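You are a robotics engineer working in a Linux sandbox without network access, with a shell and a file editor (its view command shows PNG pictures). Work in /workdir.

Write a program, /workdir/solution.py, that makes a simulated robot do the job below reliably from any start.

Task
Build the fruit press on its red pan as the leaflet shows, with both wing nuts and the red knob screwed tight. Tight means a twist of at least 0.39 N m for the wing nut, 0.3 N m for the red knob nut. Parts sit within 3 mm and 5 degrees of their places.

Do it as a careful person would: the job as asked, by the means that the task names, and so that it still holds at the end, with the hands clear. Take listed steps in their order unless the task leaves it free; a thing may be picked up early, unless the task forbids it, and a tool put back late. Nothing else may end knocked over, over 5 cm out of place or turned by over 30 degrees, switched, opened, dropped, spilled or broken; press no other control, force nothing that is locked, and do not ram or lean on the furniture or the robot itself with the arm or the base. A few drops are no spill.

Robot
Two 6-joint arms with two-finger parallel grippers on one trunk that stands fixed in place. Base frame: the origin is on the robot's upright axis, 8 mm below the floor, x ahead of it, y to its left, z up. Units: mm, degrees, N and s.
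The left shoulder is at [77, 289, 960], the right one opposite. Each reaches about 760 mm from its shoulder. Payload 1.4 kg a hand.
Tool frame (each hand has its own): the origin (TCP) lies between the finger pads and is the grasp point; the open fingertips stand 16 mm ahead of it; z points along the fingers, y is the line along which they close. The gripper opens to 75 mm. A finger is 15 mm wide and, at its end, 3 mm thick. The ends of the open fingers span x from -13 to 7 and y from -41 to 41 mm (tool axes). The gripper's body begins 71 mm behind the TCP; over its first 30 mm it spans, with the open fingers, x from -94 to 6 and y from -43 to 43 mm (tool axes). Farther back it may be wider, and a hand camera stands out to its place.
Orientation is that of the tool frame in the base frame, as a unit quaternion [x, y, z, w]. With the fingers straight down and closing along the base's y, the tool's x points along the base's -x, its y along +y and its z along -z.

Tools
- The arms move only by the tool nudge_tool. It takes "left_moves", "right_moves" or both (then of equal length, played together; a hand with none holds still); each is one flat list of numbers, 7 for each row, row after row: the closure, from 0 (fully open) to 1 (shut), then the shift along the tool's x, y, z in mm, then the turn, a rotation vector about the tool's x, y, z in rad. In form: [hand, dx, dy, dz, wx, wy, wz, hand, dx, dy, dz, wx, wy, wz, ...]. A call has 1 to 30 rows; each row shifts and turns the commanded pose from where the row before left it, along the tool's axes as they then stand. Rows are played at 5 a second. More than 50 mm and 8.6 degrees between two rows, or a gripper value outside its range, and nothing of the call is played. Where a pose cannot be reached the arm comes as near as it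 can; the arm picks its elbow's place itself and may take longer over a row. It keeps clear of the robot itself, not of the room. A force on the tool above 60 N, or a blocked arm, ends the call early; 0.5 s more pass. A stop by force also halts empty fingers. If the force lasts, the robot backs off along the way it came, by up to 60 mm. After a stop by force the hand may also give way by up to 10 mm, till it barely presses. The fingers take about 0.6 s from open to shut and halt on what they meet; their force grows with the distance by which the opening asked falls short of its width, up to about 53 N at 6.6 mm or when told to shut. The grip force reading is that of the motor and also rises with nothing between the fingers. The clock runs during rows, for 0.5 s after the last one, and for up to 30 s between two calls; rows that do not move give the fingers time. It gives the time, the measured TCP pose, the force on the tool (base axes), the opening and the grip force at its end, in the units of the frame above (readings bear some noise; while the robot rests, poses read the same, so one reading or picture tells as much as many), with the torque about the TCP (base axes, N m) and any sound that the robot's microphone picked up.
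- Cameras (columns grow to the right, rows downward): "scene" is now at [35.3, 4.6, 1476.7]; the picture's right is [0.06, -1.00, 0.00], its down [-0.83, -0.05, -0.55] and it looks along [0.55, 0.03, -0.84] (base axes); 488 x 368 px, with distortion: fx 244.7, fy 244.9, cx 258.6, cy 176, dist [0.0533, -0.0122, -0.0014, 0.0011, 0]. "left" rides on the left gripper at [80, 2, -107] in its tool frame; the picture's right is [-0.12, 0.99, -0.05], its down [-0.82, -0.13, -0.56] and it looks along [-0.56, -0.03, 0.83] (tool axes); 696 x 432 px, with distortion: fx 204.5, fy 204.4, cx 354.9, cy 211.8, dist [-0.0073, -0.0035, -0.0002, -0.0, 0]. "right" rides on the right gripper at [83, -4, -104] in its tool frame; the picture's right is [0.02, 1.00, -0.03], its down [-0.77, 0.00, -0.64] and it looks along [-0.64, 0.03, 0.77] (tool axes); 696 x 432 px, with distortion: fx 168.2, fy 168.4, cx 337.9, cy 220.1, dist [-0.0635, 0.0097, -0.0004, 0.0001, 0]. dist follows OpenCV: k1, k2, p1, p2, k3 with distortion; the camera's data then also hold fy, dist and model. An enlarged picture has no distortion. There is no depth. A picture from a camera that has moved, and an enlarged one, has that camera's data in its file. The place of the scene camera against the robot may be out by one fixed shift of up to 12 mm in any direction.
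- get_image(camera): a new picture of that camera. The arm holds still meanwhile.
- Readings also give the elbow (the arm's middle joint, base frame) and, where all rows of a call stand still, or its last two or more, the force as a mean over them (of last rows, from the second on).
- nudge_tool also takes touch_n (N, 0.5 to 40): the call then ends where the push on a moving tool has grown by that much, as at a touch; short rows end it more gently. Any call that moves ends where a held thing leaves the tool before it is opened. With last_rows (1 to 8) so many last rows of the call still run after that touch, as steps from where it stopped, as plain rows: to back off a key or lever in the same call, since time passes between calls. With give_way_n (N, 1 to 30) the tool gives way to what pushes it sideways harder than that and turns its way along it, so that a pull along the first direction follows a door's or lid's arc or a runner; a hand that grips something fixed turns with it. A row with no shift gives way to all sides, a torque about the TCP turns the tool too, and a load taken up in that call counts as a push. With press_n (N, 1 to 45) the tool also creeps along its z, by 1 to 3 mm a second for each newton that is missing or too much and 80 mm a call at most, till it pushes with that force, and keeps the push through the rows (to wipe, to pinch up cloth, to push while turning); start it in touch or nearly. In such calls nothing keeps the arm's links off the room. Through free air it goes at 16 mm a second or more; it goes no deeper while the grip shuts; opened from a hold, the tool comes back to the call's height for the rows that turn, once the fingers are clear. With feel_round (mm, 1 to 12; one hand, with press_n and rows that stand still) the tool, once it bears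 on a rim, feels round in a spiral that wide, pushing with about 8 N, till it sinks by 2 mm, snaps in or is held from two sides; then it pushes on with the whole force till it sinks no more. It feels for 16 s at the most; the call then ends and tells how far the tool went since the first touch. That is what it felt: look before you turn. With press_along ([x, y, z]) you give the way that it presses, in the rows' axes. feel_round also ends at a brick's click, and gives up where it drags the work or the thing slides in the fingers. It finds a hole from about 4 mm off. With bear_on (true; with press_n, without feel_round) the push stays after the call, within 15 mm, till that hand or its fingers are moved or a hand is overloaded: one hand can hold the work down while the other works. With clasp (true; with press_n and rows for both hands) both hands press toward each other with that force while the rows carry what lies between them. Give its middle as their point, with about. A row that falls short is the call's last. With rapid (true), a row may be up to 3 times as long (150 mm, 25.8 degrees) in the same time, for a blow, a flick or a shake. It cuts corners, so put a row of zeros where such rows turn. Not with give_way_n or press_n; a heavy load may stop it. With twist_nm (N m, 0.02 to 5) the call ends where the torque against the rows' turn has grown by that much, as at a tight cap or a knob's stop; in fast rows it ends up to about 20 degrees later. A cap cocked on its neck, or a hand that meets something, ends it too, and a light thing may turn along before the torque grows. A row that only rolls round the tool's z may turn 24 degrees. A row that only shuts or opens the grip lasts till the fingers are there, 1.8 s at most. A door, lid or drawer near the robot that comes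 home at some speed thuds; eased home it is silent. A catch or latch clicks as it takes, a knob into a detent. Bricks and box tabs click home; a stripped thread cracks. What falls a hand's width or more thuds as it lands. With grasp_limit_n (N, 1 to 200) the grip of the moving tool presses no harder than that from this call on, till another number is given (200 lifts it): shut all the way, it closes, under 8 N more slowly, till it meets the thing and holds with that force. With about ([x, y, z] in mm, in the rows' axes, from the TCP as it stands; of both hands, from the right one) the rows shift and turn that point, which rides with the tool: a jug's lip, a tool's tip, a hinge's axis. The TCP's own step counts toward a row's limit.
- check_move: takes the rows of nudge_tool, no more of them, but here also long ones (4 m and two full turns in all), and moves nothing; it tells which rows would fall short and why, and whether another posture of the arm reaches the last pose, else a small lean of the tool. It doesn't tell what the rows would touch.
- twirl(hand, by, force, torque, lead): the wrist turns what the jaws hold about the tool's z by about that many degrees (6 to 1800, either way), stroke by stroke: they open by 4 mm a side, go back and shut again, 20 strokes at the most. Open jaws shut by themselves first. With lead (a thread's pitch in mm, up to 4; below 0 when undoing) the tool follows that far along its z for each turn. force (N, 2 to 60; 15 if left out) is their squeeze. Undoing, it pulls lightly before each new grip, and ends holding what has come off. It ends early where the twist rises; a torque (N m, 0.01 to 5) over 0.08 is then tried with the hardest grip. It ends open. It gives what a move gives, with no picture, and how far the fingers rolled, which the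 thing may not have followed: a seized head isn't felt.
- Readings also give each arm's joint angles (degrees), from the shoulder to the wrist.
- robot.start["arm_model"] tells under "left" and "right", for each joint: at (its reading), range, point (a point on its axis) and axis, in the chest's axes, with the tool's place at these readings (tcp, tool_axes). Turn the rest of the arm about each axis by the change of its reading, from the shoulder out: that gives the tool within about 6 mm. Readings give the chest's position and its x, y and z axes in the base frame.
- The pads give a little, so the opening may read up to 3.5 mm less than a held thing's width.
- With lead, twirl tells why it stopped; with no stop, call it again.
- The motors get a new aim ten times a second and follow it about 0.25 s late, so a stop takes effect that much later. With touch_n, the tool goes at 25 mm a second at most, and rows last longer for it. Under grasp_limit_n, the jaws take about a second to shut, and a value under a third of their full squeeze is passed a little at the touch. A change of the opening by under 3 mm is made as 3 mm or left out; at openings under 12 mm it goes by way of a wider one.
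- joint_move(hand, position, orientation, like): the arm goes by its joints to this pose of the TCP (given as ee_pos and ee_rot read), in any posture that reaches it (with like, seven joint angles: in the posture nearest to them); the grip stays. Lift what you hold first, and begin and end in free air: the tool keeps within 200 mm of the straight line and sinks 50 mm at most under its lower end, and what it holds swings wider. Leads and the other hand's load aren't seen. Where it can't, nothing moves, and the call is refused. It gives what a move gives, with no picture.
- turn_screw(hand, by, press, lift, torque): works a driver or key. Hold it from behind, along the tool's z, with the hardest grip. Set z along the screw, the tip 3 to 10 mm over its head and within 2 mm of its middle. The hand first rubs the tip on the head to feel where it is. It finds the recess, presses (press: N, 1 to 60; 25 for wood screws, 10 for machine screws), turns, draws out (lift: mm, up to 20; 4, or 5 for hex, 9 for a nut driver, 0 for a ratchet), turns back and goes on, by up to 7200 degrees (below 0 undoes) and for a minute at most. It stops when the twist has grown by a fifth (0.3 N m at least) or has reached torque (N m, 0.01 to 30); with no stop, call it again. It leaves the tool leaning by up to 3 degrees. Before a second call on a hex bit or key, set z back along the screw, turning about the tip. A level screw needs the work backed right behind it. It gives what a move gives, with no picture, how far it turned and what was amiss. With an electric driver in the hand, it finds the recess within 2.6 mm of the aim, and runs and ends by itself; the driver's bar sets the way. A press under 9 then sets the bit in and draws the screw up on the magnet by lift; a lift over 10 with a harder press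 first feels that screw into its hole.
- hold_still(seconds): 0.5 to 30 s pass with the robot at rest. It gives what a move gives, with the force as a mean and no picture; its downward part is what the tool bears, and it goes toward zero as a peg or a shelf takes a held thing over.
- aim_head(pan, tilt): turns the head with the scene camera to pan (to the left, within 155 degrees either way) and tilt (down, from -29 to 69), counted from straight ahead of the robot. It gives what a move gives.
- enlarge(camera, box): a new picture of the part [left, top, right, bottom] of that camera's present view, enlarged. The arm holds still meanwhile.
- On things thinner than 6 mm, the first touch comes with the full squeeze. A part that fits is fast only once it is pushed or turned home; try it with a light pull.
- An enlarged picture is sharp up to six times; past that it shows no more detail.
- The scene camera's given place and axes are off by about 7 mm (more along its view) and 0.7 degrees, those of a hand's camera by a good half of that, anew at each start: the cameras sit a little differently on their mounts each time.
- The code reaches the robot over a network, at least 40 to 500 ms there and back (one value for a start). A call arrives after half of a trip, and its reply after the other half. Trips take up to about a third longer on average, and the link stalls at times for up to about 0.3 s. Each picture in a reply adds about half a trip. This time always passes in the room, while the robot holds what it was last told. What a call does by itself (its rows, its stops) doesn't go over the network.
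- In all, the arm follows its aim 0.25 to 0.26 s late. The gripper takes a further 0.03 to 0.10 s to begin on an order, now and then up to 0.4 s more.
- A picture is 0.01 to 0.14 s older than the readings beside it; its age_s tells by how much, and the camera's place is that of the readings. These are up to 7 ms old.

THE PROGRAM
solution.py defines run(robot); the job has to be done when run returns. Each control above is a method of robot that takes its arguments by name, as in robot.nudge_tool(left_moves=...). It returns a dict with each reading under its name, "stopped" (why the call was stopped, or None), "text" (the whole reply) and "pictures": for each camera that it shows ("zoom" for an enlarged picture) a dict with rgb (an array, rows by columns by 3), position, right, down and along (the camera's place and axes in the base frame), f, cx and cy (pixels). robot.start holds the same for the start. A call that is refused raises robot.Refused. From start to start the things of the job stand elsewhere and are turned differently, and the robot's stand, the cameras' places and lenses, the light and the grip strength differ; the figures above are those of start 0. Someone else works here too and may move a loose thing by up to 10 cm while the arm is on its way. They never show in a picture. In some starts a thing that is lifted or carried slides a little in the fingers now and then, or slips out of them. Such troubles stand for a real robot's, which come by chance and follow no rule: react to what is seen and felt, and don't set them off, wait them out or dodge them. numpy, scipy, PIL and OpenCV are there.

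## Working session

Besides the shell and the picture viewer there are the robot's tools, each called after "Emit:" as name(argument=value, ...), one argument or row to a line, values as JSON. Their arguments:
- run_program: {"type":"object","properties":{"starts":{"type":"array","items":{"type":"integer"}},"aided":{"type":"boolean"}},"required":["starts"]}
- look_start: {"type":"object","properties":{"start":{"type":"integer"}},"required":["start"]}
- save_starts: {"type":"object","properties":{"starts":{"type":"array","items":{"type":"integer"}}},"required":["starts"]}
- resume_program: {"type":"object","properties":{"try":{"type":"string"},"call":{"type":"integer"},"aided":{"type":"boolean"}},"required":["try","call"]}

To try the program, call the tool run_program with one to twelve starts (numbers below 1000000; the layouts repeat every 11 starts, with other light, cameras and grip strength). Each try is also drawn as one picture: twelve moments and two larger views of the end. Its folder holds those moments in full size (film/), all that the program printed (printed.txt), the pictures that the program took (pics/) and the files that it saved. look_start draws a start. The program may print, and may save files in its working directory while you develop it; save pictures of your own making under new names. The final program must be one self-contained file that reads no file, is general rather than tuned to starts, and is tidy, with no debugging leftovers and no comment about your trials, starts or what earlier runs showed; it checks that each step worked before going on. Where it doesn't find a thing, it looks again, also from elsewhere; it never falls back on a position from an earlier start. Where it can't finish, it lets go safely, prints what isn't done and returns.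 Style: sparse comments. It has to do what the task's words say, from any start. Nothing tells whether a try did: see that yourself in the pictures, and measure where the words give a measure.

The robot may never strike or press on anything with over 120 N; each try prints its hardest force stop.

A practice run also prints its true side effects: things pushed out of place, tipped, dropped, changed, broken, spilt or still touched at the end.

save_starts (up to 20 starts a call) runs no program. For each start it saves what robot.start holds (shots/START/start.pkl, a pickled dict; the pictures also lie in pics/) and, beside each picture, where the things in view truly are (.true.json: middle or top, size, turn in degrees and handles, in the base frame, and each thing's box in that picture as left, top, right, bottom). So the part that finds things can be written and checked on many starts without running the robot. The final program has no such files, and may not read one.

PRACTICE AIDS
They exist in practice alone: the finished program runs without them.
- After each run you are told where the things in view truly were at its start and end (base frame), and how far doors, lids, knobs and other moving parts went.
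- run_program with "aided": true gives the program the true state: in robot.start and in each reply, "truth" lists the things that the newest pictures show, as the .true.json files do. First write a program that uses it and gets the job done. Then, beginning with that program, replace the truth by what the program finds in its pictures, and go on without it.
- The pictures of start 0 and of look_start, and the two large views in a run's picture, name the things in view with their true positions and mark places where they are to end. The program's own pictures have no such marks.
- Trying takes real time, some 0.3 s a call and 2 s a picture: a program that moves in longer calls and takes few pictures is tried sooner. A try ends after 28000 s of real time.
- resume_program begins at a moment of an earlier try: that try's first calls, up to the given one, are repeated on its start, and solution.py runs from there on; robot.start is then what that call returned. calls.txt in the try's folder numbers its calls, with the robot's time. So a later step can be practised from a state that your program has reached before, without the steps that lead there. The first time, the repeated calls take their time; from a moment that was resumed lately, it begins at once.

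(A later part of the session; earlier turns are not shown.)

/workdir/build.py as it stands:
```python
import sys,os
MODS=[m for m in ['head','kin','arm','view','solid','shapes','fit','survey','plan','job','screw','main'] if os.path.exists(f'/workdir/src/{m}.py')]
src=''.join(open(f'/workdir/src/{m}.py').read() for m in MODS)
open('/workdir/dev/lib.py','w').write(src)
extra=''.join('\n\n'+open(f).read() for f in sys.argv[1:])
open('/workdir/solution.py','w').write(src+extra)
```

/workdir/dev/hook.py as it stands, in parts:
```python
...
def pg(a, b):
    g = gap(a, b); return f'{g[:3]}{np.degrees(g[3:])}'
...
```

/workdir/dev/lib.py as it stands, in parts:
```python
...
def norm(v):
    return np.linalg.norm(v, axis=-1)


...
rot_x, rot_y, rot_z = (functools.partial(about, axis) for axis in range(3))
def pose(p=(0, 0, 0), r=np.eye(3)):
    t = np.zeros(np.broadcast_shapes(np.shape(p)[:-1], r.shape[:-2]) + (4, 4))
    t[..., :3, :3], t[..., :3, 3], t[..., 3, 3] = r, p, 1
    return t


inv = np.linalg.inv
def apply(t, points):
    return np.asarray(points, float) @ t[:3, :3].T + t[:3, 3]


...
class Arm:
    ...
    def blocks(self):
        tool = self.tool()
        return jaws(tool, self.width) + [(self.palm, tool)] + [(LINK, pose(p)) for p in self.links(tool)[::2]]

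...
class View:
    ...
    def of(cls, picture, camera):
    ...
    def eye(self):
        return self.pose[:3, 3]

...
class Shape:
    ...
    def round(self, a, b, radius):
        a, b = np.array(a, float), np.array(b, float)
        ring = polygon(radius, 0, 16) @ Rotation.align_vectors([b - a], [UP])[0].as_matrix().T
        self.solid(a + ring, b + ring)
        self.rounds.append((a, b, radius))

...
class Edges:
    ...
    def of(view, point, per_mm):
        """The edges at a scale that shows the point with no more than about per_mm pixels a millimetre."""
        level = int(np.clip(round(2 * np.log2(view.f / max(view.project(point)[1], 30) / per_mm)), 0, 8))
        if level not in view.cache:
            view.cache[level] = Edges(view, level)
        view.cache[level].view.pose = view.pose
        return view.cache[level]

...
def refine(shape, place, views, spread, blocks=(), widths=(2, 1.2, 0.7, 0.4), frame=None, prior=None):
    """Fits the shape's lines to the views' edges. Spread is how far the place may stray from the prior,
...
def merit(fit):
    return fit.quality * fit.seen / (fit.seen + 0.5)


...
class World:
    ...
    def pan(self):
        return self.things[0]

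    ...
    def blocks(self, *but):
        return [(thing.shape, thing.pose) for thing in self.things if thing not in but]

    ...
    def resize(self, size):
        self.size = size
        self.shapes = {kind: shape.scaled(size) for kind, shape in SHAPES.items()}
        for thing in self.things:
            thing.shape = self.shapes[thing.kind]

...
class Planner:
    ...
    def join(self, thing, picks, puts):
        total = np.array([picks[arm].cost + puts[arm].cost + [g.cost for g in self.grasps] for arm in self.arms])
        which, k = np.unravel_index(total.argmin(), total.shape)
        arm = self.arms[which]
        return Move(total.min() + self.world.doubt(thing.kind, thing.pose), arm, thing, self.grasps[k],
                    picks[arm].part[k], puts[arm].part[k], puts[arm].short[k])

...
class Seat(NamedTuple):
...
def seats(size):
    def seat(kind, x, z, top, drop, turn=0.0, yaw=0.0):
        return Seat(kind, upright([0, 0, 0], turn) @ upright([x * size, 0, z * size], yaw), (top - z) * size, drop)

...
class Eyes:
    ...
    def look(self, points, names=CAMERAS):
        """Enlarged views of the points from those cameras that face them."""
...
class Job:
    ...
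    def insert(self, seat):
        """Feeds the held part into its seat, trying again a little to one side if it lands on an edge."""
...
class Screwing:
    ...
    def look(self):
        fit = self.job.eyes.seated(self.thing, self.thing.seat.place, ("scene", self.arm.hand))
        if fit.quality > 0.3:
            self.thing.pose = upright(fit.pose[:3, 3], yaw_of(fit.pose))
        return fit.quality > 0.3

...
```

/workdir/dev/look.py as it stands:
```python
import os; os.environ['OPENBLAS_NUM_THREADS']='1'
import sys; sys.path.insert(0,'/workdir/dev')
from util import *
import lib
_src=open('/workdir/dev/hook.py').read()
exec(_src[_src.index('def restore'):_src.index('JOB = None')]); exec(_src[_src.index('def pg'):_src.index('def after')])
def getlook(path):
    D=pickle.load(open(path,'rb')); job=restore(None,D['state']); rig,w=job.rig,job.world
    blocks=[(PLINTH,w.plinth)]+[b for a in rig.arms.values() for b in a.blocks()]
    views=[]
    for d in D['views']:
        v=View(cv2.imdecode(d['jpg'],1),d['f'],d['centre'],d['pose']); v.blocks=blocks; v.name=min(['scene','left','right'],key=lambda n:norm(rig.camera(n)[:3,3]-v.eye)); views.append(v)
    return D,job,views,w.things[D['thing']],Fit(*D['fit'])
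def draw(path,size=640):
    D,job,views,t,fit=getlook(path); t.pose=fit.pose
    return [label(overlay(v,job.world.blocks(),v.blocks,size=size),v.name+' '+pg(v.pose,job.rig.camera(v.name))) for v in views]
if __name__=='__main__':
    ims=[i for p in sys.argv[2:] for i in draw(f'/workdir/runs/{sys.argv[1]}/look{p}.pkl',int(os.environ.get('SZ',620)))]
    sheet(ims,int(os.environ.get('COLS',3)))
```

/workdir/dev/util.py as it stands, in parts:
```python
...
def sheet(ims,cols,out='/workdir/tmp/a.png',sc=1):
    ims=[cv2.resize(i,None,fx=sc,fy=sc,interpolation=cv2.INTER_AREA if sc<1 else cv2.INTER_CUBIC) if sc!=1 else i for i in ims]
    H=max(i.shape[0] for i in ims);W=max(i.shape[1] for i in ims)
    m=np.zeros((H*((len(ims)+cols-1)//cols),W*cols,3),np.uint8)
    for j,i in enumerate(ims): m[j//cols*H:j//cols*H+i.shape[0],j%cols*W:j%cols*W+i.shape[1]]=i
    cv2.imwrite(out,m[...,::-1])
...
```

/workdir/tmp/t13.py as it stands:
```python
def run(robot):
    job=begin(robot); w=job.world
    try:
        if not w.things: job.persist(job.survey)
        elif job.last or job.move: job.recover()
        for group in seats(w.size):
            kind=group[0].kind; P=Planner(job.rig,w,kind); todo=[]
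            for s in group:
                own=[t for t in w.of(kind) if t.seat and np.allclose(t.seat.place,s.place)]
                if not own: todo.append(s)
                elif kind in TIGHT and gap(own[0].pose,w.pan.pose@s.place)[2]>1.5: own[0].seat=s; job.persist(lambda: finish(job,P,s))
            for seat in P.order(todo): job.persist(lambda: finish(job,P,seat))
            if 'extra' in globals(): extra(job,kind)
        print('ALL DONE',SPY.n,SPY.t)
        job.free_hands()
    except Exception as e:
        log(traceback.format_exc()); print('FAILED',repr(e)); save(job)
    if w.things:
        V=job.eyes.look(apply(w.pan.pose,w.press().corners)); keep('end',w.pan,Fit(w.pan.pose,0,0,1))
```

```bash
cd /workdir && python3 build.py dev/hook.py tmp/t13.py && cat dev/util.py && python3 - <<'E'
import sys; sys.path.insert(0,'dev')
from look import *
D,job,views,t,fit=getlook('runs/034_start11/look450_seat.pkl')
ims=[]
for v in views:
    print(v.name,v.rgb.shape)
    im=cv2.resize(v.rgb,None,fx=760/max(v.rgb.shape[:2]),fy=760/max(v.rgb.shape[:2]),interpolation=cv2.INTER_CUBIC); ims.append(im)
sheet(ims,3)
w=job.world
for s in w.of('stave'): print(pg(inv(w.pan.pose)@s.pose,s.seat.place))
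print(w.size)
E
```

```text
import sys,pickle; sys.path.insert(0,'/workdir/dev')
from lib import *
np.set_printoptions(precision=1,suppress=True,linewidth=200)
def mkview(d): return View(d['rgb'],d['f'],d['centre'],d['pose'],d['valid'])
def bright(im,g=0.7): return np.clip(255*(im/255.)**g,0,255).astype(np.uint8)
def sheet(ims,cols,out='/workdir/tmp/a.png',sc=1):
    ims=[cv2.resize(i,None,fx=sc,fy=sc,interpolation=cv2.INTER_AREA if sc<1 else cv2.INTER_CUBIC) if sc!=1 else i for i in ims]
    H=max(i.shape[0] for i in ims);W=max(i.shape[1] for i in ims)
    m=np.zeros((H*((len(ims)+cols-1)//cols),W*cols,3),np.uint8)
    for j,i in enumerate(ims): m[j//cols*H:j//cols*H+i.shape[0],j%cols*W:j%cols*W+i.shape[1]]=i
    cv2.imwrite(out,m[...,::-1])
def label(im,t): cv2.putText(im,t,(4,16),0,0.5,(0,0,0),3); cv2.putText(im,t,(4,16),0,0.5,(255,255,0),1); return im
def ortho(v,O,ex,ey,xr,yr,ppm,step=10,g=0.7):
    xs=np.arange(xr[0],xr[1],1/ppm); ys=np.arange(yr[1],yr[0],-1/ppm)
    P=np.array(O)+xs[None,:,None]*np.array(ex)+ys[:,None,None]*np.array(ey)
    uv=v.project(P)[0].astype(np.float32); im=bright(cv2.remap(v.rgb,uv[...,0],uv[...,1],cv2.INTER_CUBIC),g); o=im.copy()
    for x in range(int(np.ceil(xr[0]/step))*step,int(xr[1]),step):
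        u=int(round((x-xr[0])*ppm)); cv2.line(o,(u,0),(u,len(ys)),(255,0,255) if x==0 else (0,255,255),1)
    for y in range(int(np.ceil(yr[0]/step))*step,int(yr[1]),step):
        w=int(round((yr[1]-y)*ppm)); cv2.line(o,(0,w),(len(xs),w),(255,0,255) if y==0 else (0,255,255),1)
    im=cv2.addWeighted(im,.68,o,.32,0); k=step*(1 if step*ppm>=30 else 2)
    for x in range(int(np.ceil(xr[0]/k))*k,int(xr[1]),k): cv2.putText(im,str(x),(int((x-xr[0])*ppm)-8,len(ys)-4),0,0.38,(255,255,0),1)
    for y in range(int(np.ceil(yr[0]/k))*k,int(yr[1]),k): cv2.putText(im,str(y),(1,int((yr[1]-y)*ppm)+4),0,0.38,(255,255,0),1)
    return im
def load(s):
    D=pickle.load(open(f'/workdir/runs/009_start{s}/data.pkl','rb')); views=[]
    for d in D['views']:
        v=mkview(d['v']); a=D['state']['arms'][d['h']]; T=v.pose@inv(a['mount']); v.blocks=jaws(T,75)+[(palm_shape([0,0,-300]),T)]; views.append(v)
    return D,mkview(D['scene']),views
def overlay(v,things,blocks=(),crop=None,size=None,col=(0,255,255)):
    im=bright(v.rgb,.8); U=[v.project(visible(s,T,v,[b for b in list(things)+list(blocks) if b[1] is not T])[0])[0] for s,T in things]; uv=np.vstack(U); lo=np.zeros(2,int); k=1
    if crop and len(uv): lo=np.maximum(uv.min(0)-crop,0).astype(int); hi=(uv.max(0)+crop).astype(int); im=im[lo[1]:hi[1],lo[0]:hi[0]]
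    if size: k=size/max(im.shape[:2]); im=cv2.resize(im,None,fx=k,fy=k,interpolation=cv2.INTER_CUBIC if k>1 else cv2.INTER_AREA)
    im=np.ascontiguousarray(im)
    for q in ((uv-lo+.5)*k-.5): cv2.circle(im,tuple((q*16).astype(int)),13,col,-1,cv2.LINE_AA,4)
    return im
def plot(series,H=130,W=1200):
    ims=[]
    for name,ys in series:
        ys=np.atleast_2d(ys); lo,hi=ys.min()-1e-6,ys.max()+1e-6; im=np.full((H,W,3),255,np.uint8); im[-1]=0
        for y,c in zip(ys,[(200,0,0),(0,0,220),(0,150,0),(0,0,0)]):
            P=np.c_[np.linspace(5,W-5,len(y)),(hi-y)/(hi-lo)*(H-10)+5].astype(np.int32); cv2.polylines(im,[P],False,c,1,cv2.LINE_AA)
            for p in P: cv2.circle(im,tuple(map(int,p)),2,c,-1)
        ims.append(label(im,f'{name} {lo:.2f}..{hi:.2f}'))
    sheet(ims,1)
def offline(s):
    D=pickle.load(open(f'/workdir/runs/009_start{s}/data.pkl','rb')); W=pickle.load(open(f'/workdir/tmp/w{s}.pkl','rb'))
    class R: start=D['start']
    rig=Rig(R)
    for h,a in rig.arms.items():
        for k in 'offset','base','mount': setattr(a,k,D['state']['arms'][h][k])
    rig.scene=D['state']['scene']; rig.rebase(W['change'])
    w=World(); w.resize(W['size']); w.table=W['table']; w.things=[Thing(k,w.shapes[k],p) for k,p in W['things']]
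    w.clutter=W['clutter']; w.tidy(); sv=mkview(D['scene']); sv.rebase(W['change']); w.find_flats(sv); w.sv=sv; w.plinth=pose([[154.8,154.1,155.4,147.9,158.3,156.9,154.3,153.2,160.5,163.1,162.6][s],0,857])
    if s==8: [setattr(t,'pose',upright([620,-420,w.table],0)) for t in w.things if t.at[0]>=820]
    return rig,w
def hand_points(a,o): return a.skin(o)
scene (372, 488, 3)
left (434, 696, 3)
right (434, 696, 3)
[-0.4 -0.3  0.3][ 0.2 -0.3  0.1]
[-0.1  0.1  0.4][-0.1 -0.   0.1]
[0.3 0.  0.3][-0.  -0.2  0.2]
[-0.1  0.3  0.4][   0.4   -0.2 -179.2]
[ 0.5 -0.5 -0.3][  -0.4    1.  -179.1]
[-0.6 -0.   0.6][ -0.1   0.5 178.6]
[ 0.1 -0.2  0.5][ -0.2  -0.3 179.5]
[-0.3 -0.9  0.6][ -0.    0.3 180. ]
0.9976766837164817
```

View /workdir/tmp/a.png

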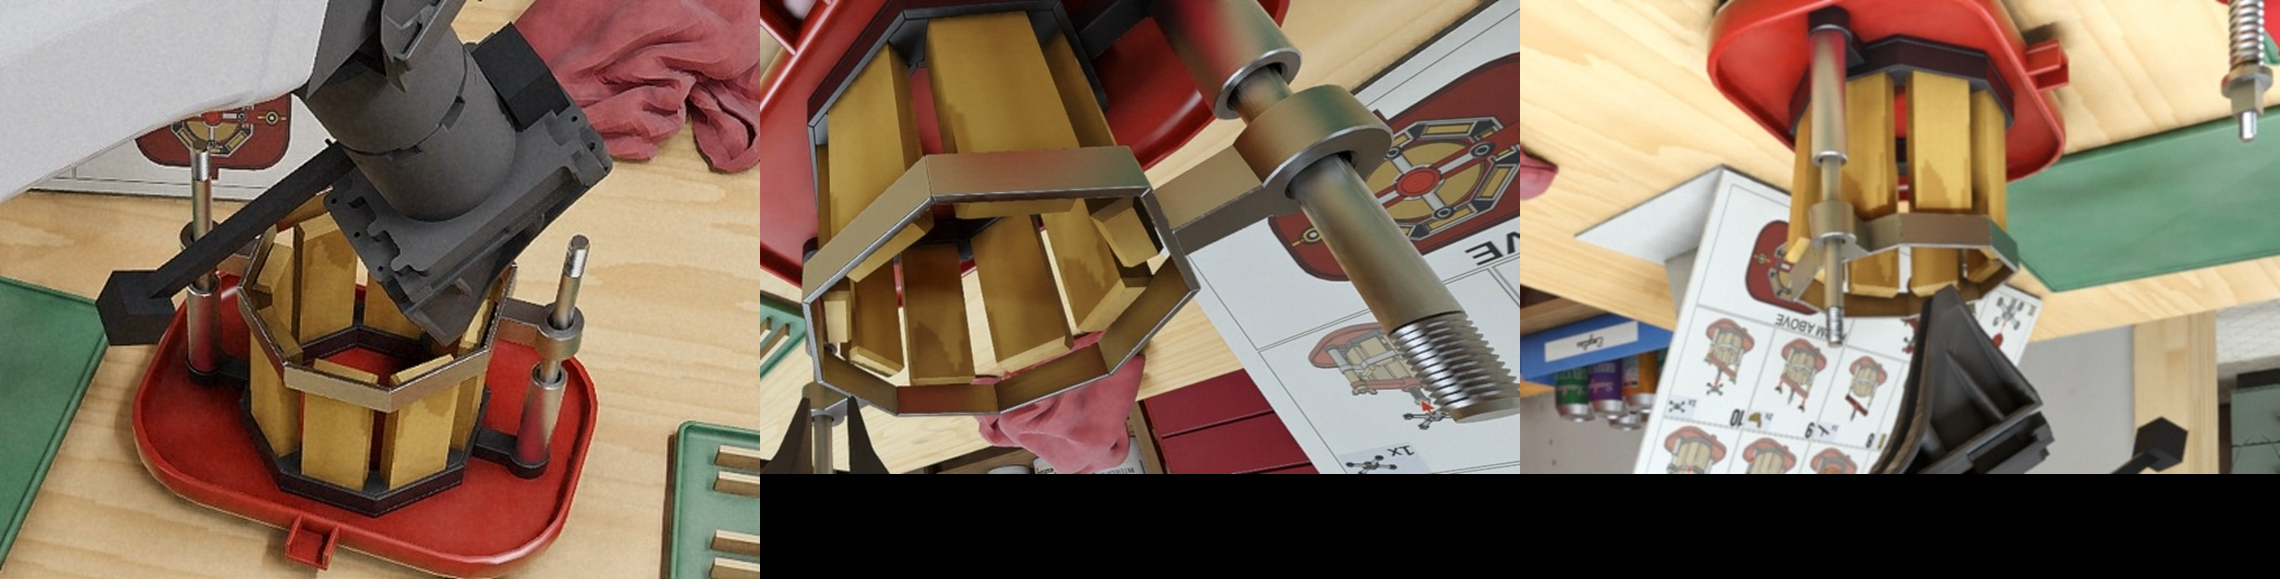

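```bash
cd /workdir && awk '$1>=466' runs/034_start11/log.txt | grep -v "standing\|anchor\|STATE" | cut -c1-150 | head -70; grep -h -A14 "MOVE hoop" runs/03[0-4]*/log.txt runs/029*/log.txt | grep "sink 1\|sink 2\|SEATED hoop\|MOVE hoop" | cut -c1-130 | head -60
```

```text
 466   810   987 MOVE hoop [568.1  80.2 857.1] left direct cost 6.5 tilt 38 w 2.7 short 18.0
 473   829   998     descended [-0.1 -0.6  0.2][-0.1 -0.1 -0.1] [-0.4  0.2  0.5]
 474   831  1001     gripped 1.6 [0.3 0.1 1.4] [-0.6  0.5  1.5]
 478   833  1009     in_hand q0.61 s2.0 [0.9 0.2 1.1][ 0.5 -0.  -0.4]
 482   843  1018     aimed [-0.2 -0.4  0.7] [ 1.6  0.3 -0.6]
 483   845  1020     sink 81.9 [ 0.2 -0.1  0.6] [ 1.7 -0.8 -1. ] 1.6
 484   847  1024     sink 49.9 [-0.1 -0.1  0. ] [ 1.1  0.1 -0.7] 1.6
 485   849  1028     sink 18.0 [-0.7  0.7 -4.7] [-0.8 -0.5  0.9] 1.6
 490   852  1036   SEATED hoop q0.62 s2.0 [-0.8 -0.5 19.7][-5.1  1.6  0.6]
 490   852  1036 TROUBLE the hoop doesn't sit in its place ['<module>', 'run', 'persist', '<lambda>', 'finish', 'fill']
 506   861  1054 MOVE hoop [567.8  80.  856.8] left STAGE cost 3.2 tilt 38 w 2.7 short 0.0
 514   883  1066     descended [-0.3  0.4 -1.2][0.1 0.2 0. ] [-0.6 -0.6  0.1]
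 515   884  1068     gripped 1.6 [ 0.5  0.8 -0.8] [-0.8  0.1  0.5]
 519   890  1078     in_hand q0.57 s2.6 [0.2 0.  0.3][-0.1  0.6  0.2]
 520   894  1080     aimed [0.9 0.5 0.2] [-0.2 -1.2 -0.5]
 521   896  1082     sink -2.5 [-2.5 -0.5 -5.2] [-1.1  0.7  3.2] 1.6
 523   899  1084 MOVE hoop [403.1 364.9 752.8] left direct cost 3.7 tilt 30 w 2.7 short 20.0
 530   908  1091     descended [-0.6  0.8 -0.7][0.1 0.1 0. ] [-0.1 -0.1  0.1]
 531   910  1093     gripped 2.0 [-0.7  0.8 -0.3] [-0.5  0.   0.7]
 535   915  1102     in_hand q0.66 s2.0 [ 1.2 -0.2  0.7][ 0.6  0.6 -0.3]
 537   921  1107     aimed [ 0.5  0.1 -1.3] [-0.9  0.9 -2.1]
 538   924  1109     sink 81.9 [ 0.1  0.1 -1.9] [ 0.5  0.2 -0.7] 2.0
 539   925  1112     sink 51.0 [-0.1  0.3 -2. ] [ 0.9 -1.2 -0.1] 2.0
 540   927  1115     sink 20.0 [-0.9  0.4 -3.4] [ 0.3 -0.7  0.1] 2.0
 545   930  1121   SEATED hoop q0.62 s2.1 [-0.9 -0.6 19.6][-4.9  1.9  0.6]
 545   930  1121 TROUBLE the hoop doesn't sit in its place ['<module>', 'run', 'persist', '<lambda>', 'finish', 'fill']
 561   939  1139 MOVE hoop [567.8  79.9 856.7] left direct cost 8.5 tilt 53 w 2.7 short 21.1
 569   960  1150     descended [ 0.1 -0.1 -0.1][-0.   0.1 -0.1] [-0.3  1.3 -0.1]
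 570   962  1153     gripped 2.0 [ 1.  -0.2  0.5] [-0.8  0.2  0.3]
 574   964  1160     in_hand q0.60 s2.0 [ 0.9 -0.5  0.5][ 0.3  0.  -0.8]
 578   973  1167     aimed [-0.1  0.5 -0.7] [-0.3  0.5 -0.9]
 579   976  1170     sink 81.9 [ 0.7  0.7 -1. ] [ 0.2  0.2 -0.7] 2.0
 580   977  1173     sink 51.5 [ 0.5  0.5 -1.6] [ 0.4 -0.6 -1.7] 2.0
 581   979  1176     sink 21.1 [-0.5  1.  -2.8] [-0.3  0.3 -0.1] 2.0
 586   982  1182   SEATED hoop q0.60 s2.0 [-0.8 -0.6 19.2][-4.7  2.2  0.5]
 586   982  1182 TROUBLE the hoop doesn't sit in its place ['<module>', 'run', 'persist', '<lambda>', 'finish', 'fill']
 602   991  1200 MOVE hoop [568.   80.  856.7] left direct cost 9.0 tilt 45 w 2.7 short 19.7
 611  1014  1214     descended [ 0.1 -0.1  0.1][-0.2 -0.1 -0.2] [-0.7 -0.3  0. ]
 612  1016  1218     gripped 1.6 [-0.3  0.1 -0.2] [-0.5  0.6  0.9]
 616  1018  1226     in_hand q0.62 s2.0 [ 0.6 -0.1  0.1][ 0.3 -0.2 -0.1]
 618  1024  1231     aimed [-0.2 -0.7  0.9] [ 1.3  0.5 -0.4]
 619  1026  1233     sink 81.9 [ 0.1 -0.5 -0.9] [ 0.3  0.6 -0.1] 1.6
 620  1028  1236     sink 50.8 [ 0.3  0.2 -0.9] [ 0.1 -0.2 -0.7] 1.6
 621  1030  1240     sink 19.7 [-0.8  0.6 -4.5] [-1.4  0.1  0.3] 1.6
 626  1033  1247   SEATED hoop q0.61 s2.0 [-0.9 -0.5 19.3][-4.4  2.5  0.7]
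 626  1033  1247 TROUBLE the hoop doesn't sit in its place ['<module>', 'run', 'persist', '<lambda>', 'finish', 'fill']
 642  1042  1266 MOVE hoop [567.7  79.7 856.3] left direct cost 10.4 tilt 30 w 2.7 short 19.4
 649  1061  1277     descended [ 0.1 -0.1 -1.3][ 0.1  0.2 -0.1] [0.9 0.3 0.8]
 650  1062  1280     gripped 1.6 [ 0.4  0.  -1.1] [-1.1  1.2 -0.5]
 654  1065  1288     in_hand q0.64 s2.1 [ 0.7 -0.7  1.2][ 0.9  0.1 -0.2]
 658  1075  1296     aimed [1.2 0.1 5.1] [ 3.9 -1.7  0.6]
 659  1077  1300     sink 81.9 [0.6 0.6 5.2] [ 1.4 -1.5 -0.9] 1.6
 660  1079  1303     sink 50.6 [0.2 0.3 3.3] [ 1.6 -0.6 -0.4] 1.6
 661  1081  1307     sink 19.4 [-0.8  0.8 -3.2] [-0.9 -0.4  1.9] 1.6
 666  1084  1316   SEATED hoop q0.62 s2.1 [-0.9 -0.4 20.1][-5.1  1.3  0.5]
 666  1084  1316 TROUBLE the hoop doesn't sit in its place ['<module>', 'run', 'persist', '<lambda>', 'finish', 'fill']
 682  1092  1333 MOVE hoop [567.7  80.  857.3] left direct cost 11.5 tilt 53 w 2.7 short 21.0
 689  1112  1344     descended [0.  0.3 0.2][-0.1 -0.  -0.1] [0.2 0.4 0.4]
 690  1114  1347     gripped 2.0 [-0.1  0.4  0.1] [-0.6  0.6  1. ]
 694  1116  1355     in_hand q0.58 s2.0 [ 1.1 -1.   1.2][ 0.6  0.4 -0.7]
 696  1122  1359     aimed [0.4 0.1 0.4] [ 1.  -0.4 -0.9]
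 697  1124  1361     sink 81.9 [0.8 0.3 0.1] [ 0.3 -0.2 -1.6] 2.0
 698  1126  1364     sink 51.4 [ 0.8  0.8 -1.2] [ 0.3  0.9 -0.9] 2.0
 699  1128  1367     sink 21.0 [ 0.4  0.7 -2.5] [ 0.2  0.  -0.6] 2.0
 704  1131  1374   SEATED hoop q0.60 s2.0 [-0.9 -0.4 19.3][-4.1  2.4  0.5]
 704  1131  1374 TROUBLE the hoop doesn't sit in its place ['<module>', 'run', 'persist', '<lambda>', 'finish', 'fill']
 704  1131  1374 Traceback (most recent call last):
  File "solution.py", line 2554, in run
    for seat in P.order(todo): job.persist(lambda: finish(job,P,seat))
                               ~~~~~~~~~~~^^^^^^^^^^^^^^^^^^^^^^^^^^^^
 467   816  1005 MOVE hoop [403.1 364.1 753.6] left direct cost 2.7 tilt 30 w 2.7 short 19.9
 486   853  1039     sink 19.9 [ 0.3  0.9 -1.6] [ 0.9  0.4 -0.4] 2.0
 491   856  1046   SEATED hoop q0.62 s1.7 [-0.2 -0.5 -0.2][-0.2 -0.2 -0. ]
 332   610   792 MOVE hoop [424.6 134.5 748.2] right direct cost 2.5 tilt 15 w 2.8 short 20.5
 360   664   845     sink 15.9 [0.4 0.5 2.2] [-0.3  0.8 -0.4] 2.0
 365   668   854   SEATED hoop q0.65 s1.7 [-0.7  0.3 -0.3][-0.1 -0.1  0.1]
 399   808   918 MOVE hoop [463.5 447.1 748.6] left direct cost 2.4 tilt 15 w 2.7 short 20.3
 419   852   957     sink 20.3 [-0.6  0.  -0.6] [ 1.2  0.1 -1.7] 1.9
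 424   856   965   SEATED hoop q0.67 s1.7 [ 0.6 -0.1  0. ][-0.2 -0.1  0.2]
 431   775   899 MOVE hoop [519.8 444.2 756.4] left direct cost 3.0 tilt 30 w 2.7 short 22.2
 449   811   932     sink 22.2 [ 0.3  0.3 -1.2] [ 0.1  0.  -0.2] 2.1
 454   814   941   SEATED hoop q0.57 s1.7 [ 0.5 -0.2 -0.3][-0.1  0.   0.3]
 426   758   914 MOVE hoop [403.1 364.9 752.8] left direct cost 2.7 tilt 30 w 2.7 short 20.0
 445   798   963     sink 20.0 [-0.7  0.1 -2.7] [-3.1 -0.1  0.2] 2.0
 450   801   970   SEATED hoop q0.64 s2.1 [-0.9 -0.4 20.1][-4.4  2.   0.6]
 466   810   987 MOVE hoop [568.1  80.2 857.1] left direct cost 6.5 tilt 38 w 2.7 short 18.0
 485   849  1028     sink 18.0 [-0.7  0.7 -4.7] [-0.8 -0.5  0.9] 1.6
 490   852  1036   SEATED hoop q0.62 s2.0 [-0.8 -0.5 19.7][-5.1  1.6  0.6]
 506   861  1054 MOVE hoop [567.8  80.  856.8] left STAGE cost 3.2 tilt 38 w 2.7 short 0.0
 523   899  1084 MOVE hoop [403.1 364.9 752.8] left direct cost 3.7 tilt 30 w 2.7 short 20.0
 540   927  1115     sink 20.0 [-0.9  0.4 -3.4] [ 0.3 -0.7  0.1] 2.0
 545   930  1121   SEATED hoop q0.62 s2.1 [-0.9 -0.6 19.6][-4.9  1.9  0.6]
 561   939  1139 MOVE hoop [567.8  79.9 856.7] left direct cost 8.5 tilt 53 w 2.7 short 21.1
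 581   979  1176     sink 21.1 [-0.5  1.  -2.8] [-0.3  0.3 -0.1] 2.0
 586   982  1182   SEATED hoop q0.60 s2.0 [-0.8 -0.6 19.2][-4.7  2.2  0.5]
 602   991  1200 MOVE hoop [568.   80.  856.7] left direct cost 9.0 tilt 45 w 2.7 short 19.7
 621  1030  1240     sink 19.7 [-0.8  0.6 -4.5] [-1.4  0.1  0.3] 1.6
 626  1033  1247   SEATED hoop q0.61 s2.0 [-0.9 -0.5 19.3][-4.4  2.5  0.7]
 642  1042  1266 MOVE hoop [567.7  79.7 856.3] left direct cost 10.4 tilt 30 w 2.7 short 19.4
 661  1081  1307     sink 19.4 [-0.8  0.8 -3.2] [-0.9 -0.4  1.9] 1.6
 666  1084  1316   SEATED hoop q0.62 s2.1 [-0.9 -0.4 20.1][-5.1  1.3  0.5]
 682  1092  1333 MOVE hoop [567.7  80.  857.3] left direct cost 11.5 tilt 53 w 2.7 short 21.0
 699  1128  1367     sink 21.0 [ 0.4  0.7 -2.5] [ 0.2  0.  -0.6] 2.0
 704  1131  1374   SEATED hoop q0.60 s2.0 [-0.9 -0.4 19.3][-4.1  2.4  0.5]
 344   640   773 MOVE hoop [424.  134.5 748.1] right direct cost 2.5 tilt 15 w 2.8 short 21.1
 365   686   808     sink 21.1 [0.3 0.2 0.6] [-0.3  0.  -1. ] 2.2
 370   689   817   SEATED hoop q0.67 s1.8 [-0.5 -0.1  0.1][-0.1  0.1  0.1]
 319   619   695 MOVE hoop [505.2 151.2 735.3] left direct cost 2.9 tilt 38 w 2.7 short 19.9
 339   665   730     sink 19.9 [-0.4  0.2 -1.1] [ 0.2 -0.2 -0.6] 2.0
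 344   669   738   SEATED hoop q0.66 s1.5 [-0.7 -0.7 -0.3][-0.3 -0.1  0.4]
 393   809   858 MOVE hoop [463.6 446.8 749.1] left direct cost 2.4 tilt 15 w 2.7 short 20.1
 412   854   891     sink 20.1 [ 0.3 -0.6  0.2] [ 0.   0.  -0.2] 1.9
 417   857   900   SEATED hoop q0.68 s1.7 [0.1 0.  0.1][-0.1 -0.1  0. ]
 399   708   865 MOVE hoop [523.2 423.6 744. ] left direct cost 2.8 tilt 23 w 2.9 short 22.6
 420   746   900     sink 22.6 [-0.6  0.5 -1.6] [ 0.8  0.  -0.6] 2.2
 425   749   907   SEATED hoop q0.58 s2.0 [-0.5 -0.1  1. ][-0.5 -0.2  0.2]
 368   661   831 MOVE hoop [516.1 160.6 736.4] left direct cost 3.5 tilt 45 w 2.8 short 21.2
 389   707   880     sink 21.2 [-1.2 -0.5 -2.6] [ 0.7  0.6 -0.7] 2.2
 394   710   887   SEATED hoop q0.67 s1.3 [-0.2 -0.2  0.1][-0.2 -0.1  0.1]
 427   777   956 MOVE hoop [405.9 216.9 749.5] right direct cost 3.0 tilt 30 w 2.9 short 22.2
 457   837  1018     sink 17.0 [0.  0.  1.5] [ 0.2  0.2 -1.5] 2.1
 462   840  1026   SEATED hoop q0.62 s1.7 [-1.   0.5  0.9][ 0.1 -0.1 -0.1]
 541   898  1127 MOVE hoop [539.  409.3 750.8] left direct cost 3.6 tilt 30 w 2.8 short 21.1
 560   932  1162     sink 21.1 [ 0.4  0.5 -2.2] [-0.7 -0.7 -1. ] 2.2
 565   935  1171   SEATED hoop q0.64 s1.5 [-0.1  0.   2. ][-0.4 -0.1  0.1]
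```

```bash
cd /workdir && cat src/fit.py | sed -n 1,187p
```

```text
EDGE = 7.0
BINS = 12


def contrast(gx, gy, nx, ny):
    across, along = gx * nx + gy * ny, gy * nx - gx * ny
    return np.maximum(np.sqrt((across ** 2).sum(axis=-1)) - np.sqrt((along ** 2).sum(axis=-1)), 0)


class Edges:
    """The edges of a view, shrunk by half octaves."""

    def __init__(self, view, level):
        shrink = 2 ** (-level / 2)
        rgb = cv2.GaussianBlur(view.rgb, (0, 0), 0.4 / shrink) if level else view.rgb
        size = tuple(int(n * shrink) for n in rgb.shape[1::-1])
        rgb = cv2.warpAffine(rgb, np.eye(2, 3) * shrink, size)
        valid = cv2.warpAffine(view.valid.astype(np.uint8), np.eye(2, 3) * shrink, size, flags=cv2.INTER_NEAREST)
        self.view = View(rgb, view.f * shrink, view.centre * shrink, view.pose, valid > 0)
        tone = cv2.GaussianBlur(np.sqrt(rgb.astype(np.float32) + 6) * 22, (0, 0), 0.8)
        self.slopes = [cv2.Scharr(tone, -1, dx, 1 - dx, scale=0.06) for dx in (1, 0)]
        if view.fresh is not None:
            self.slopes *= cv2.warpAffine(np.float32(view.fresh), np.eye(2, 3) * shrink, size)[..., None]

    @staticmethod
    def of(view, point, per_mm):
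        """The edges at a scale that shows the point with no more than about per_mm pixels a millimetre."""
        level = int(np.clip(round(2 * np.log2(view.f / max(view.project(point)[1], 30) / per_mm)), 0, 8))
        if level not in view.cache:
            view.cache[level] = Edges(view, level)
        view.cache[level].view.pose = view.pose
        return view.cache[level]

    def normals(self, points, tangents):
        uv = self.view.project(points)[0]
        way = self.view.project(points + 0.1 * tangents)[0] - uv
        return uv, unit(way[:, ::-1] * [1, -1] + 1e-9)

    def nearest(self, uv, normal, width):
        """Offset along each normal to the likeliest edge within about width pixels, and how clear that edge is."""
        offsets = np.arange(-int(4.4 * width) - 2, int(4.4 * width) + 3) / 2
        spots = uv[:, None] + offsets[:, None] * normal[:, None]
        side = (normal[:, ::-1] * [1.2, -1.2])[:, None]
        gx, gy = [sum(cv2.remap(g, (spots + k * side).astype(np.float32), None, cv2.INTER_LINEAR) for k in (-1, 0, 1)) / 3
                  for g in self.slopes]
        size = contrast(gx, gy, normal[:, 0, None, None], normal[:, 1, None, None])
        size = ndimage.convolve1d(size, [0.25, 0.5, 0.25], axis=1)
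        before, here, after = size[:, :-2], size[:, 1:-1], size[:, 2:]
        peak = (here > before) & (here >= after)
        places = offsets[1:-1] + peak * (before - after) / np.minimum(before + after - 2 * here, -1e-6) / 4
        clear = peak * here ** 2 / (here ** 2 + EDGE ** 2)
        best = np.arange(len(uv)), (clear * here ** 0.3 * np.exp(-0.5 * (places / width) ** 2)).argmax(axis=1)
        return places[best], clear[best]

    def evidence(self):
        """For each direction, how much more of an edge lies at each pixel than around it."""
        gx, gy = self.slopes
        xx, xy, yy = [cv2.GaussianBlur((a * b).sum(axis=2), (0, 0), 0.7) for a, b in ((gx, gx), (gx, gy), (gy, gy))]
        angle, size = np.arctan2(2 * xy, xx - yy) / 2, np.hypot(2 * xy, xx - yy)
        v, u = np.indices(size.shape, np.float32)
        clear = size / (size + EDGE ** 2) * ndimage.binary_erosion(self.view.valid, iterations=3)
        for k in (-1, 1):
            clear *= size >= cv2.remap(size, u + k * np.cos(angle), v + k * np.sin(angle), cv2.INTER_LINEAR)
        maps = []
        for k in range(BINS):
            own = (clear * np.clip(1.7 - np.abs(wrap(angle - k * np.pi / BINS, np.pi)) * BINS / np.pi, 0, 1)).astype(np.float32)
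            near = np.minimum(3 * cv2.GaussianBlur(own, (0, 0), 1.2), 1)
            maps.append(np.uint8(120 * (near - cv2.blur(near, (17, 17)) + 1) + 0.5))
        return maps


def visible(shape, place, view, blocks=()):
    """The points and directions of the shape's lines that the view shows, and their share of those facing it."""
    eye = apply(inv(place), view.eye)
    points, tangents = shape.outline(eye)
    facing = ~shape.hides(points, eye, -0.35)
    points, tangents = apply(place, points[facing]), tangents[facing] @ place[:3, :3].T
    uv, depth = view.project(points)
    seen = view.inside(uv, 4) & (depth > 25)
    for other, at in [*view.blocks, *blocks]:
        if seen.any():
            back = inv(at)
            seen[seen] = ~other.hides(apply(back, points[seen]), apply(back, view.eye), -0.2)
    return points[seen], tangents[seen], seen.mean() if len(seen) else 0.0


def scan(shape, places, views, cell, count=0, axes=np.eye(3)[:2], blocks=(), most=80):
    """How well the shape's lines meet edges, for each place shifted by up to count cells along both axes."""
    size = 2 * count + 1
    total = np.zeros((len(places), size, size), np.float32)
    for view in views:
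        edges = Edges.of(view, places[0][:3, 3], 1.7 / cell)
        small = edges.view
        lens = np.array([[small.f, 0, small.centre[0]], [0, small.f, small.centre[1]], [0, 0, 1]]) @ view.pose[:3, :3].T
        warp = np.c_[lens @ axes.T * cell, np.zeros(3)]
        for sheet, place in zip(total, places):
            points, tangents, share = visible(shape, place, view, blocks)
            pick = np.unique(np.linspace(0, len(points) - 1, min(len(points), most)).astype(int))
            normal = edges.normals(points[pick], tangents[pick])[1]
            bins = np.round(np.arctan2(normal[:, 1], normal[:, 0]) * BINS / np.pi).astype(int) % BINS
            votes = np.zeros((size, size), np.float32)
            for corner, k in zip((points[pick] - view.eye - count * cell * axes.sum(axis=0)) @ lens.T, bins):
                warp[:, 2] = corner
                votes += cv2.warpPerspective(edges.evidence[k], warp, (size, size), borderValue=120,
                                             flags=cv2.INTER_LINEAR | cv2.WARP_INVERSE_MAP)
            if len(pick):
                sheet += (votes / len(pick) / 120 - 1) * share
    return total / len(views)


def peaks(scores, places, cell, number, axes=np.eye(3)[:2]):
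    """The best separate maxima of a scan, as scores and places."""
    best, count = scores.max(axis=0), scores.shape[1] // 2
    rows, columns = np.nonzero(best == ndimage.maximum_filter(best, 5))
    order = np.argsort(-best[rows, columns])[:number]
    return [(best[j, i], nudged(places[scores[:, j, i].argmax()], np.r_[(np.array([i, j]) - count) * cell @ axes, 0, 0, 0]))
            for j, i in zip(rows[order], columns[order])]


def hunches(shape, places, views, cell, count, number, blocks, axes=np.eye(3)[:2]):
    """Starting places for fits, from a scan around the given ones."""
    scores = scan(shape, places, views, cell, count, axes, blocks, 110)
    scores -= 0.003 * np.hypot(*np.mgrid[-count:count + 1, -count:count + 1])
    return [place for _, place in peaks(scores, places, cell, number, axes)]


class Fit(NamedTuple):
    pose: np.ndarray
    quality: float
    seen: float
    size: float


def refine(shape, place, views, spread, blocks=(), widths=(2, 1.2, 0.7, 0.4), frame=None, prior=None):
    """Fits the shape's lines to the views' edges. Spread is how far the place may stray from the prior,
    as shifts and turns in the frame's axes; a seventh number lets the size change too."""
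    prior = place if prior is None else prior
    frame = pose(place[:3, 3]) if frame is None else frame
    firm = np.r_[spread, 1e-6][:7] ** -2.0
    to_frame = np.kron(np.eye(2), frame[:3, :3].T)
    size, quality, seen = 1.0, 0.0, 0.0
    for width in widths:
        sights = []
        for view in views:
            points, tangents, share = visible(shape, place, view, blocks)
            depth = view.project(points)[1]
            bands = np.log(depth.max(initial=1) / depth) // 0.5
            for band in np.unique(bands) if len(points) >= 8 else ():
                some = bands == band
                sights.append((Edges.of(view, points[some].mean(axis=0), 2.5 / width), apply(inv(place), points[some]),
                               tangents[some] @ place[:3, :3], share * some.mean(), min(1, 150 / len(points))))
        for _ in range(3):
            stray = np.r_[to_frame @ gap(place @ inv(prior) @ frame, frame), size - 1]
            lhs, rhs, marks = np.diag(firm), -firm * stray, []
            for edges, points, tangents, share, worth in sights:
                points, view = apply(place, points * size), edges.view
                uv, normal = edges.normals(points, tangents @ place[:3, :3].T)
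                per_mm = view.f / view.project(points)[1]
                reach = max(1.2, width * np.median(per_mm))
                offset, clear = edges.nearest(uv, normal, reach)
                push = np.c_[normal, -((uv - view.centre) * normal).sum(axis=1) / view.f] @ view.pose[:3, :3].T * per_mm[:, None]
                slope = np.c_[np.c_[push, np.cross(points - frame[:3, 3], push)] @ to_frame.T,
                              ((points - place[:3, 3]) * push).sum(axis=1)]
                weight = worth * clear / (offset ** 2 + (0.6 * reach) ** 2)
                lhs += slope.T @ (slope * weight[:, None])
                rhs += slope.T @ (weight * offset)
                marks.append([share * np.mean(clear * np.exp(-0.5 * (offset / max(0.8, 0.5 * reach)) ** 2)), share])
            step = np.linalg.solve(lhs, rhs)
            place = frame @ nudged(np.eye(4), step[:6]) @ inv(frame) @ place
            size += step[6]
            if marks:
                quality, seen = np.sum(marks, axis=0)
                quality /= seen
    return Fit(place, quality, seen, size)


def merit(fit):
    return fit.quality * fit.seen / (fit.seen + 0.5)


def likeliest(shape, starts, views, spread, blocks, **options):
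    """The best of the fits from several places, with a little favour for the first."""
    fits = [refine(shape, start, views, spread, blocks, **options) for start in starts]
    return max(fits, key=lambda fit: merit(fit) + 0.015 * (fit is fits[0]))
```

```bash
cd /workdir && python3 - <<'E'
import sys; sys.path.insert(0,'dev')
from look import *
for tag in ['426_seat','438_hand','450_seat','535_hand','545_seat']:
    D,job,views,t,fit=getlook(f'runs/034_start11/look{tag}.pkl'); w=job.world; t.pose=fit.pose
    print(tag,[v.name for v in views])
    for s in w.of('stave'):
        base=w.pan.pose@s.seat.place
        starts=[base@pose(r=rot_x(np.radians(a))) for a in (0,-1.5,1.5,-3,3,-5,5,-7,7)]
        fits=[refine(s.shape,p,views,[.5,.5,.5,.02,.02,.02],w.blocks(s)) for p in starts]
        f=max(fits,key=merit)
        print('  az %4.0f'%np.degrees(np.arctan2(s.seat.place[1,3],s.seat.place[0,3])), pg(inv(base)@f.pose,np.eye(4)), 'q %.2f s %.1f q0 %.2f'%(f.quality,f.seen,fits[0].quality),'top out %.1f'%(-apply(inv(base)@f.pose,[0,0,93])[1]))
print([ (t['name'],t['centre'],t.get('yaw'),t.get('size')) for t in D['truth']])
E
ls runs/034_start11 | head -5; cat runs/034_start11/printed.txt | tail -5
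```

```text
426_seat ['scene', 'left', 'right']
  az   90 [ 0.8 -0.7  1.4][-0.1 -0.  -1.4] q 0.67 s 1.7 q0 0.68 top out 0.6
  az  135 [-0.1 -0.   0.4][ 0.1 -0.   0.1] q 0.78 s 1.7 q0 0.78 top out 0.1
  az  180 [-0.2 -0.3  0.5][-0.   0.   0.6] q 0.75 s 1.3 q0 0.75 top out 0.2
  az   45 [ 0.3 -0.4  0.4][-0.3  0.1  1.1] q 0.73 s 1.6 q0 0.73 top out 0.0
  az  -90 [ 0.2 -0.2  0.2][0.4 0.  0.3] q 0.73 s 1.0 q0 0.73 top out 0.9
  az -135 [-0.3  0.7  1. ][ 6.5 -0.2 -0.3] q 0.71 s 1.6 q0 0.35 top out 9.9
  az    0 [-0.4  0.1  0.6][0.2 0.1 0.2] q 0.66 s 1.8 q0 0.66 top out 0.2
  az  -45 [-0.4 -0.3  0.3][ 0.1 -0.1  0.4] q 0.74 s 1.5 q0 0.73 top out 0.4
438_hand ['scene', 'left', 'right']
  az   90 [0.5 0.  0.7][-0.1  0.   0.1] q 0.71 s 2.1 q0 0.71 top out -0.2
  az  135 [-0.1 -0.4  0.6][-0.2  0.  -0.5] q 0.73 s 2.1 q0 0.73 top out 0.2
  az  180 [ 0.2 -0.1  0.5][-0.  -0.1  0.2] q 0.73 s 1.7 q0 0.73 top out 0.0
  az   45 [ 0.5 -0.6  0.5][-0.3  0.1  1.9] q 0.66 s 1.8 q0 0.66 top out 0.1
  az  -90 [ 0.3 -0.2  0.3][ 0.3  0.1 -0.6] q 0.76 s 1.2 q0 0.75 top out 0.8
  az -135 [-0.1  0.3  0.8][ 6.2 -0.3  0.2] q 0.66 s 1.4 q0 0.36 top out 9.7
  az    0 [-0.5 -0.   0.5][ 0.2  0.2 -0.2] q 0.73 s 1.6 q0 0.72 top out 0.3
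  az  -45 [-0.5 -0.   0.2][ 0.4 -0.1 -0. ] q 0.77 s 1.7 q0 0.77 top out 0.7
450_seat ['scene', 'left', 'right']
  az   90 [0.6 0.1 0.7][ 0.  -0.  -0.1] q 0.77 s 1.6 q0 0.77 top out -0.1
  az  135 [ 0.  -0.   0.6][ 0.  -0.1  0.2] q 0.81 s 1.7 q0 0.80 top out 0.1
  az  180 [-0.2 -0.1  0.5][-0.2  0.1  0.7] q 0.77 s 1.3 q0 0.77 top out -0.2
  az   45 [ 1.1 -1.3  0.5][-0.6 -0.3  1.7] q 0.63 s 1.6 q0 0.63 top out 0.3
  az  -90 [ 0.4 -0.5  0.5][ 0.1 -0.  -0.5] q 0.75 s 1.0 q0 0.74 top out 0.6
  az -135 [0.  0.6 0.9][ 6.5 -0.4  0.3] q 0.66 s 1.3 q0 0.52 top out 10.0
  az    0 [-0.6 -0.6  0.5][-0.2  0.3 -0. ] q 0.73 s 1.1 q0 0.73 top out 0.2
  az  -45 [-0.7 -0.4  0.5][0.1 0.  0.1] q 0.72 s 1.1 q0 0.72 top out 0.6
535_hand ['scene', 'left', 'right']
  az   90 [0.4 0.  0.8][-0.   0.1 -0.1] q 0.69 s 2.2 q0 0.69 top out -0.0
  az  135 [-0.  -0.1  0.6][ 0.1 -0.  -0.4] q 0.74 s 2.2 q0 0.74 top out 0.2
  az  180 [ 0.2 -0.1  0.4][-0.1 -0.1  0.3] q 0.75 s 1.7 q0 0.75 top out -0.0
  az   45 [ 1.  -1.2  0.6][-0.7 -0.2  1.3] q 0.63 s 1.9 q0 0.64 top out 0.1
  az  -90 [ 0.2 -0.4  0.4][ 0.1  0.  -0.4] q 0.72 s 1.1 q0 0.72 top out 0.6
  az -135 [-0.   0.4  1. ][ 6.3 -0.4  0.1] q 0.66 s 1.4 q0 0.34 top out 9.7
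  az    0 [-0.5 -0.3  0.6][-0.1  0.3 -0.1] q 0.75 s 1.6 q0 0.75 top out 0.2
  az  -45 [-0.5  0.1  0.3][ 0.4 -0.2  0.1] q 0.77 s 1.7 q0 0.77 top out 0.6
545_seat ['scene', 'left', 'right']
  az   90 [0.5 0.1 0.7][-0.   0.  -0.1] q 0.78 s 1.6 q0 0.78 top out -0.1
  az  135 [0.1 0.  0.7][ 0.1 -0.2  0.1] q 0.79 s 1.7 q0 0.79 top out 0.1
  az  180 [-0.2 -0.2  0.4][-0.2  0.1  0.8] q 0.75 s 1.3 q0 0.75 top out -0.1
  az   45 [ 0.8 -0.6  0.6][-0.3 -0.1  2. ] q 0.68 s 1.4 q0 0.67 top out 0.1
  az  -90 [ 0.4 -0.1  0.4][ 0.4 -0.1 -0.4] q 0.74 s 1.0 q0 0.73 top out 0.8
  az -135 [-0.   0.8  0.8][ 6.6 -0.3  0. ] q 0.67 s 1.3 q0 0.51 top out 9.9
  az    0 [-0.3 -0.6  0.5][-0.3  0.1 -0.1] q 0.75 s 1.1 q0 0.75 top out 0.1
  az  -45 [-0.8 -0.6  0.5][-0.   0.1  0.1] q 0.70 s 1.1 q0 0.70 top out 0.5
[('press pan', [570.0, 83.0, 839.0], -96.0, [233.0, 176.0, 181.0]), ('foot ring', [579.0, 82.0, 773.0], -97.0, [200.0, 122.0, 17.0]), ('oak stave', [614.0, 37.0, 815.0], -142.0, [32.0, 11.0, 93.0]), ('oak stave', [621.0, 114.0, 815.0], -52.0, [32.0, 11.0, 93.0]), ('oak stave', [631.0, 76.0, 815.0], 83.0, [32.0, 11.0, 93.0]), ('oak stave', [527.0, 88.0, 815.0], 83.0, [32.0, 11.0, 93.0]), ('oak stave', [573.0, 31.0, 815.0], -6.0, [32.0, 11.0, 93.0]), ('oak stave', [538.0, 50.0, 815.0], -52.0, [32.0, 11.0, 93.0]), ('oak stave', [546.0, 123.0, 815.0], 39.0, [32.0, 11.0, 93.0]), ('oak stave', [586.0, 134.0, 815.0], 173.0, [32.0, 11.0, 93.0]), ('long sleeve', [589.0, 170.0, 807.0], -73.0, [18.0, 17.0, 61.0]), ('short sleeve', [468.0, -259.0, 774.0], -105.0, [18.0, 17.0, 42.0]), ('long sleeve', [569.0, -7.0, 807.0], -65.0, [18.0, 17.0, 61.0]), ('short sleeve', [477.0, -321.0, 774.0], -8.0, [18.0, 17.0, 42.0]), ('top hoop', [579.0, 82.0, 865.0], -96.0, [200.0, 124.0, 17.0]), ('press plate', [408.0, -158.0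, 815.0], 114.0, [84.0, 82.0, 124.0])]
calls.txt
film
film.png
log.txt
look101_hand.pkl
586 the hoop doesn't sit in its place
626 the hoop doesn't sit in its place
666 the hoop doesn't sit in its place
704 the hoop doesn't sit in its place
FAILED RuntimeError('too many troubles')
```

```bash
cd /workdir && cat > tmp/lean.py <<'E'
import sys,glob,re; sys.path.insert(0,'dev')
from look import *
def leans(path):
    D,job,views,t,fit=getlook(path); w=job.world
    if fit.pose is not None and t is not w.pan: t.pose=fit.pose
    out=[]
    for s in w.of('stave'):
        if not s.seat and s is not t: continue
        place=s.seat.place if s.seat else min((x.place for x in seats(w.size)[1]),key=lambda p:norm((w.pan.pose@p)[:3,3]-s.at))
        base=w.pan.pose@place
        fits=[refine(s.shape,base@pose(r=rot_x(np.radians(a))),views,[.5,.5,.5,.01,.01,.01],w.blocks(s)) for a in (0,6.5,-6.5)]
        k=np.argmax([merit(f) for f in fits])
        out.append((round(np.degrees(np.arctan2(place[1,3],place[0,3]))),'%.2f/%.2f/%.2f%s'%(*[f.quality for f in fits],' *+-'[k+1] if k else ' ')))
    return t.kind,sorted(out)
if __name__=='__main__':
  for run in sys.argv[1:]:
    P=sorted(glob.glob(f'runs/{run}/look*_seat.pkl'),key=lambda p:int(re.findall(r'look(\d+)',p)[0]))
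    for p in P[1:11]:
        k,o=leans(p); print(p.split('/')[-1][4:-9],k[:5],' '.join(f'{a}:{b}' for a,b in o))
E
python3 tmp/lean.py 034_start11
```

```text
112 stave -135:0.72/0.35/0.36 
138 stave -135:0.32/0.73/0.23+ -90:0.71/0.35/0.32 
185 stave -135:0.37/0.81/0.21+ -90:0.67/0.35/0.39  -45:0.75/0.34/0.25 
207 stave -135:0.58/0.81/0.54+ -90:0.77/0.52/0.38  -45:0.69/0.34/0.30  180:0.70/0.27/0.20 
230 stave -135:0.46/0.80/0.36+ -90:0.69/0.45/0.43  -45:0.77/0.34/0.32  0:0.70/0.15/0.25  180:0.82/0.22/0.20 
253 stave -135:0.59/0.75/0.50+ -90:0.72/0.44/0.30  -45:0.73/0.40/0.31  0:0.72/0.18/0.22  90:0.71/0.33/0.35  180:0.78/0.25/0.15 
295 stave -135:0.43/0.73/0.37+ -90:0.78/0.34/0.38  -45:0.65/0.44/0.45  0:0.81/0.27/0.25  90:0.70/0.34/0.29  135:0.77/0.22/0.26  180:0.72/0.23/0.30 
353 stave -135:0.73/0.75/0.64+ -90:0.84/0.30/0.24  -45:0.69/0.57/0.39  0:0.85/0.22/0.24  45:0.70/0.41/0.44  90:0.79/0.23/0.19  135:0.82/0.26/0.47  180:0.77/0.19/0.18 
380 long  -135:0.18/0.69/0.20+ -90:0.73/0.35/0.53  -45:0.75/0.29/0.45  0:0.52/0.22/0.37  45:0.00/0.18/0.00+ 90:0.79/0.20/0.19  135:0.88/0.54/0.62  180:0.73/0.30/0.24 
426 long  -135:0.33/0.71/0.22+ -90:0.73/0.36/0.52  -45:0.73/0.29/0.30  0:0.66/0.24/0.22  45:0.73/0.36/0.36  90:0.67/0.46/0.37  135:0.78/0.29/0.37  180:0.75/0.31/0.32 
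```

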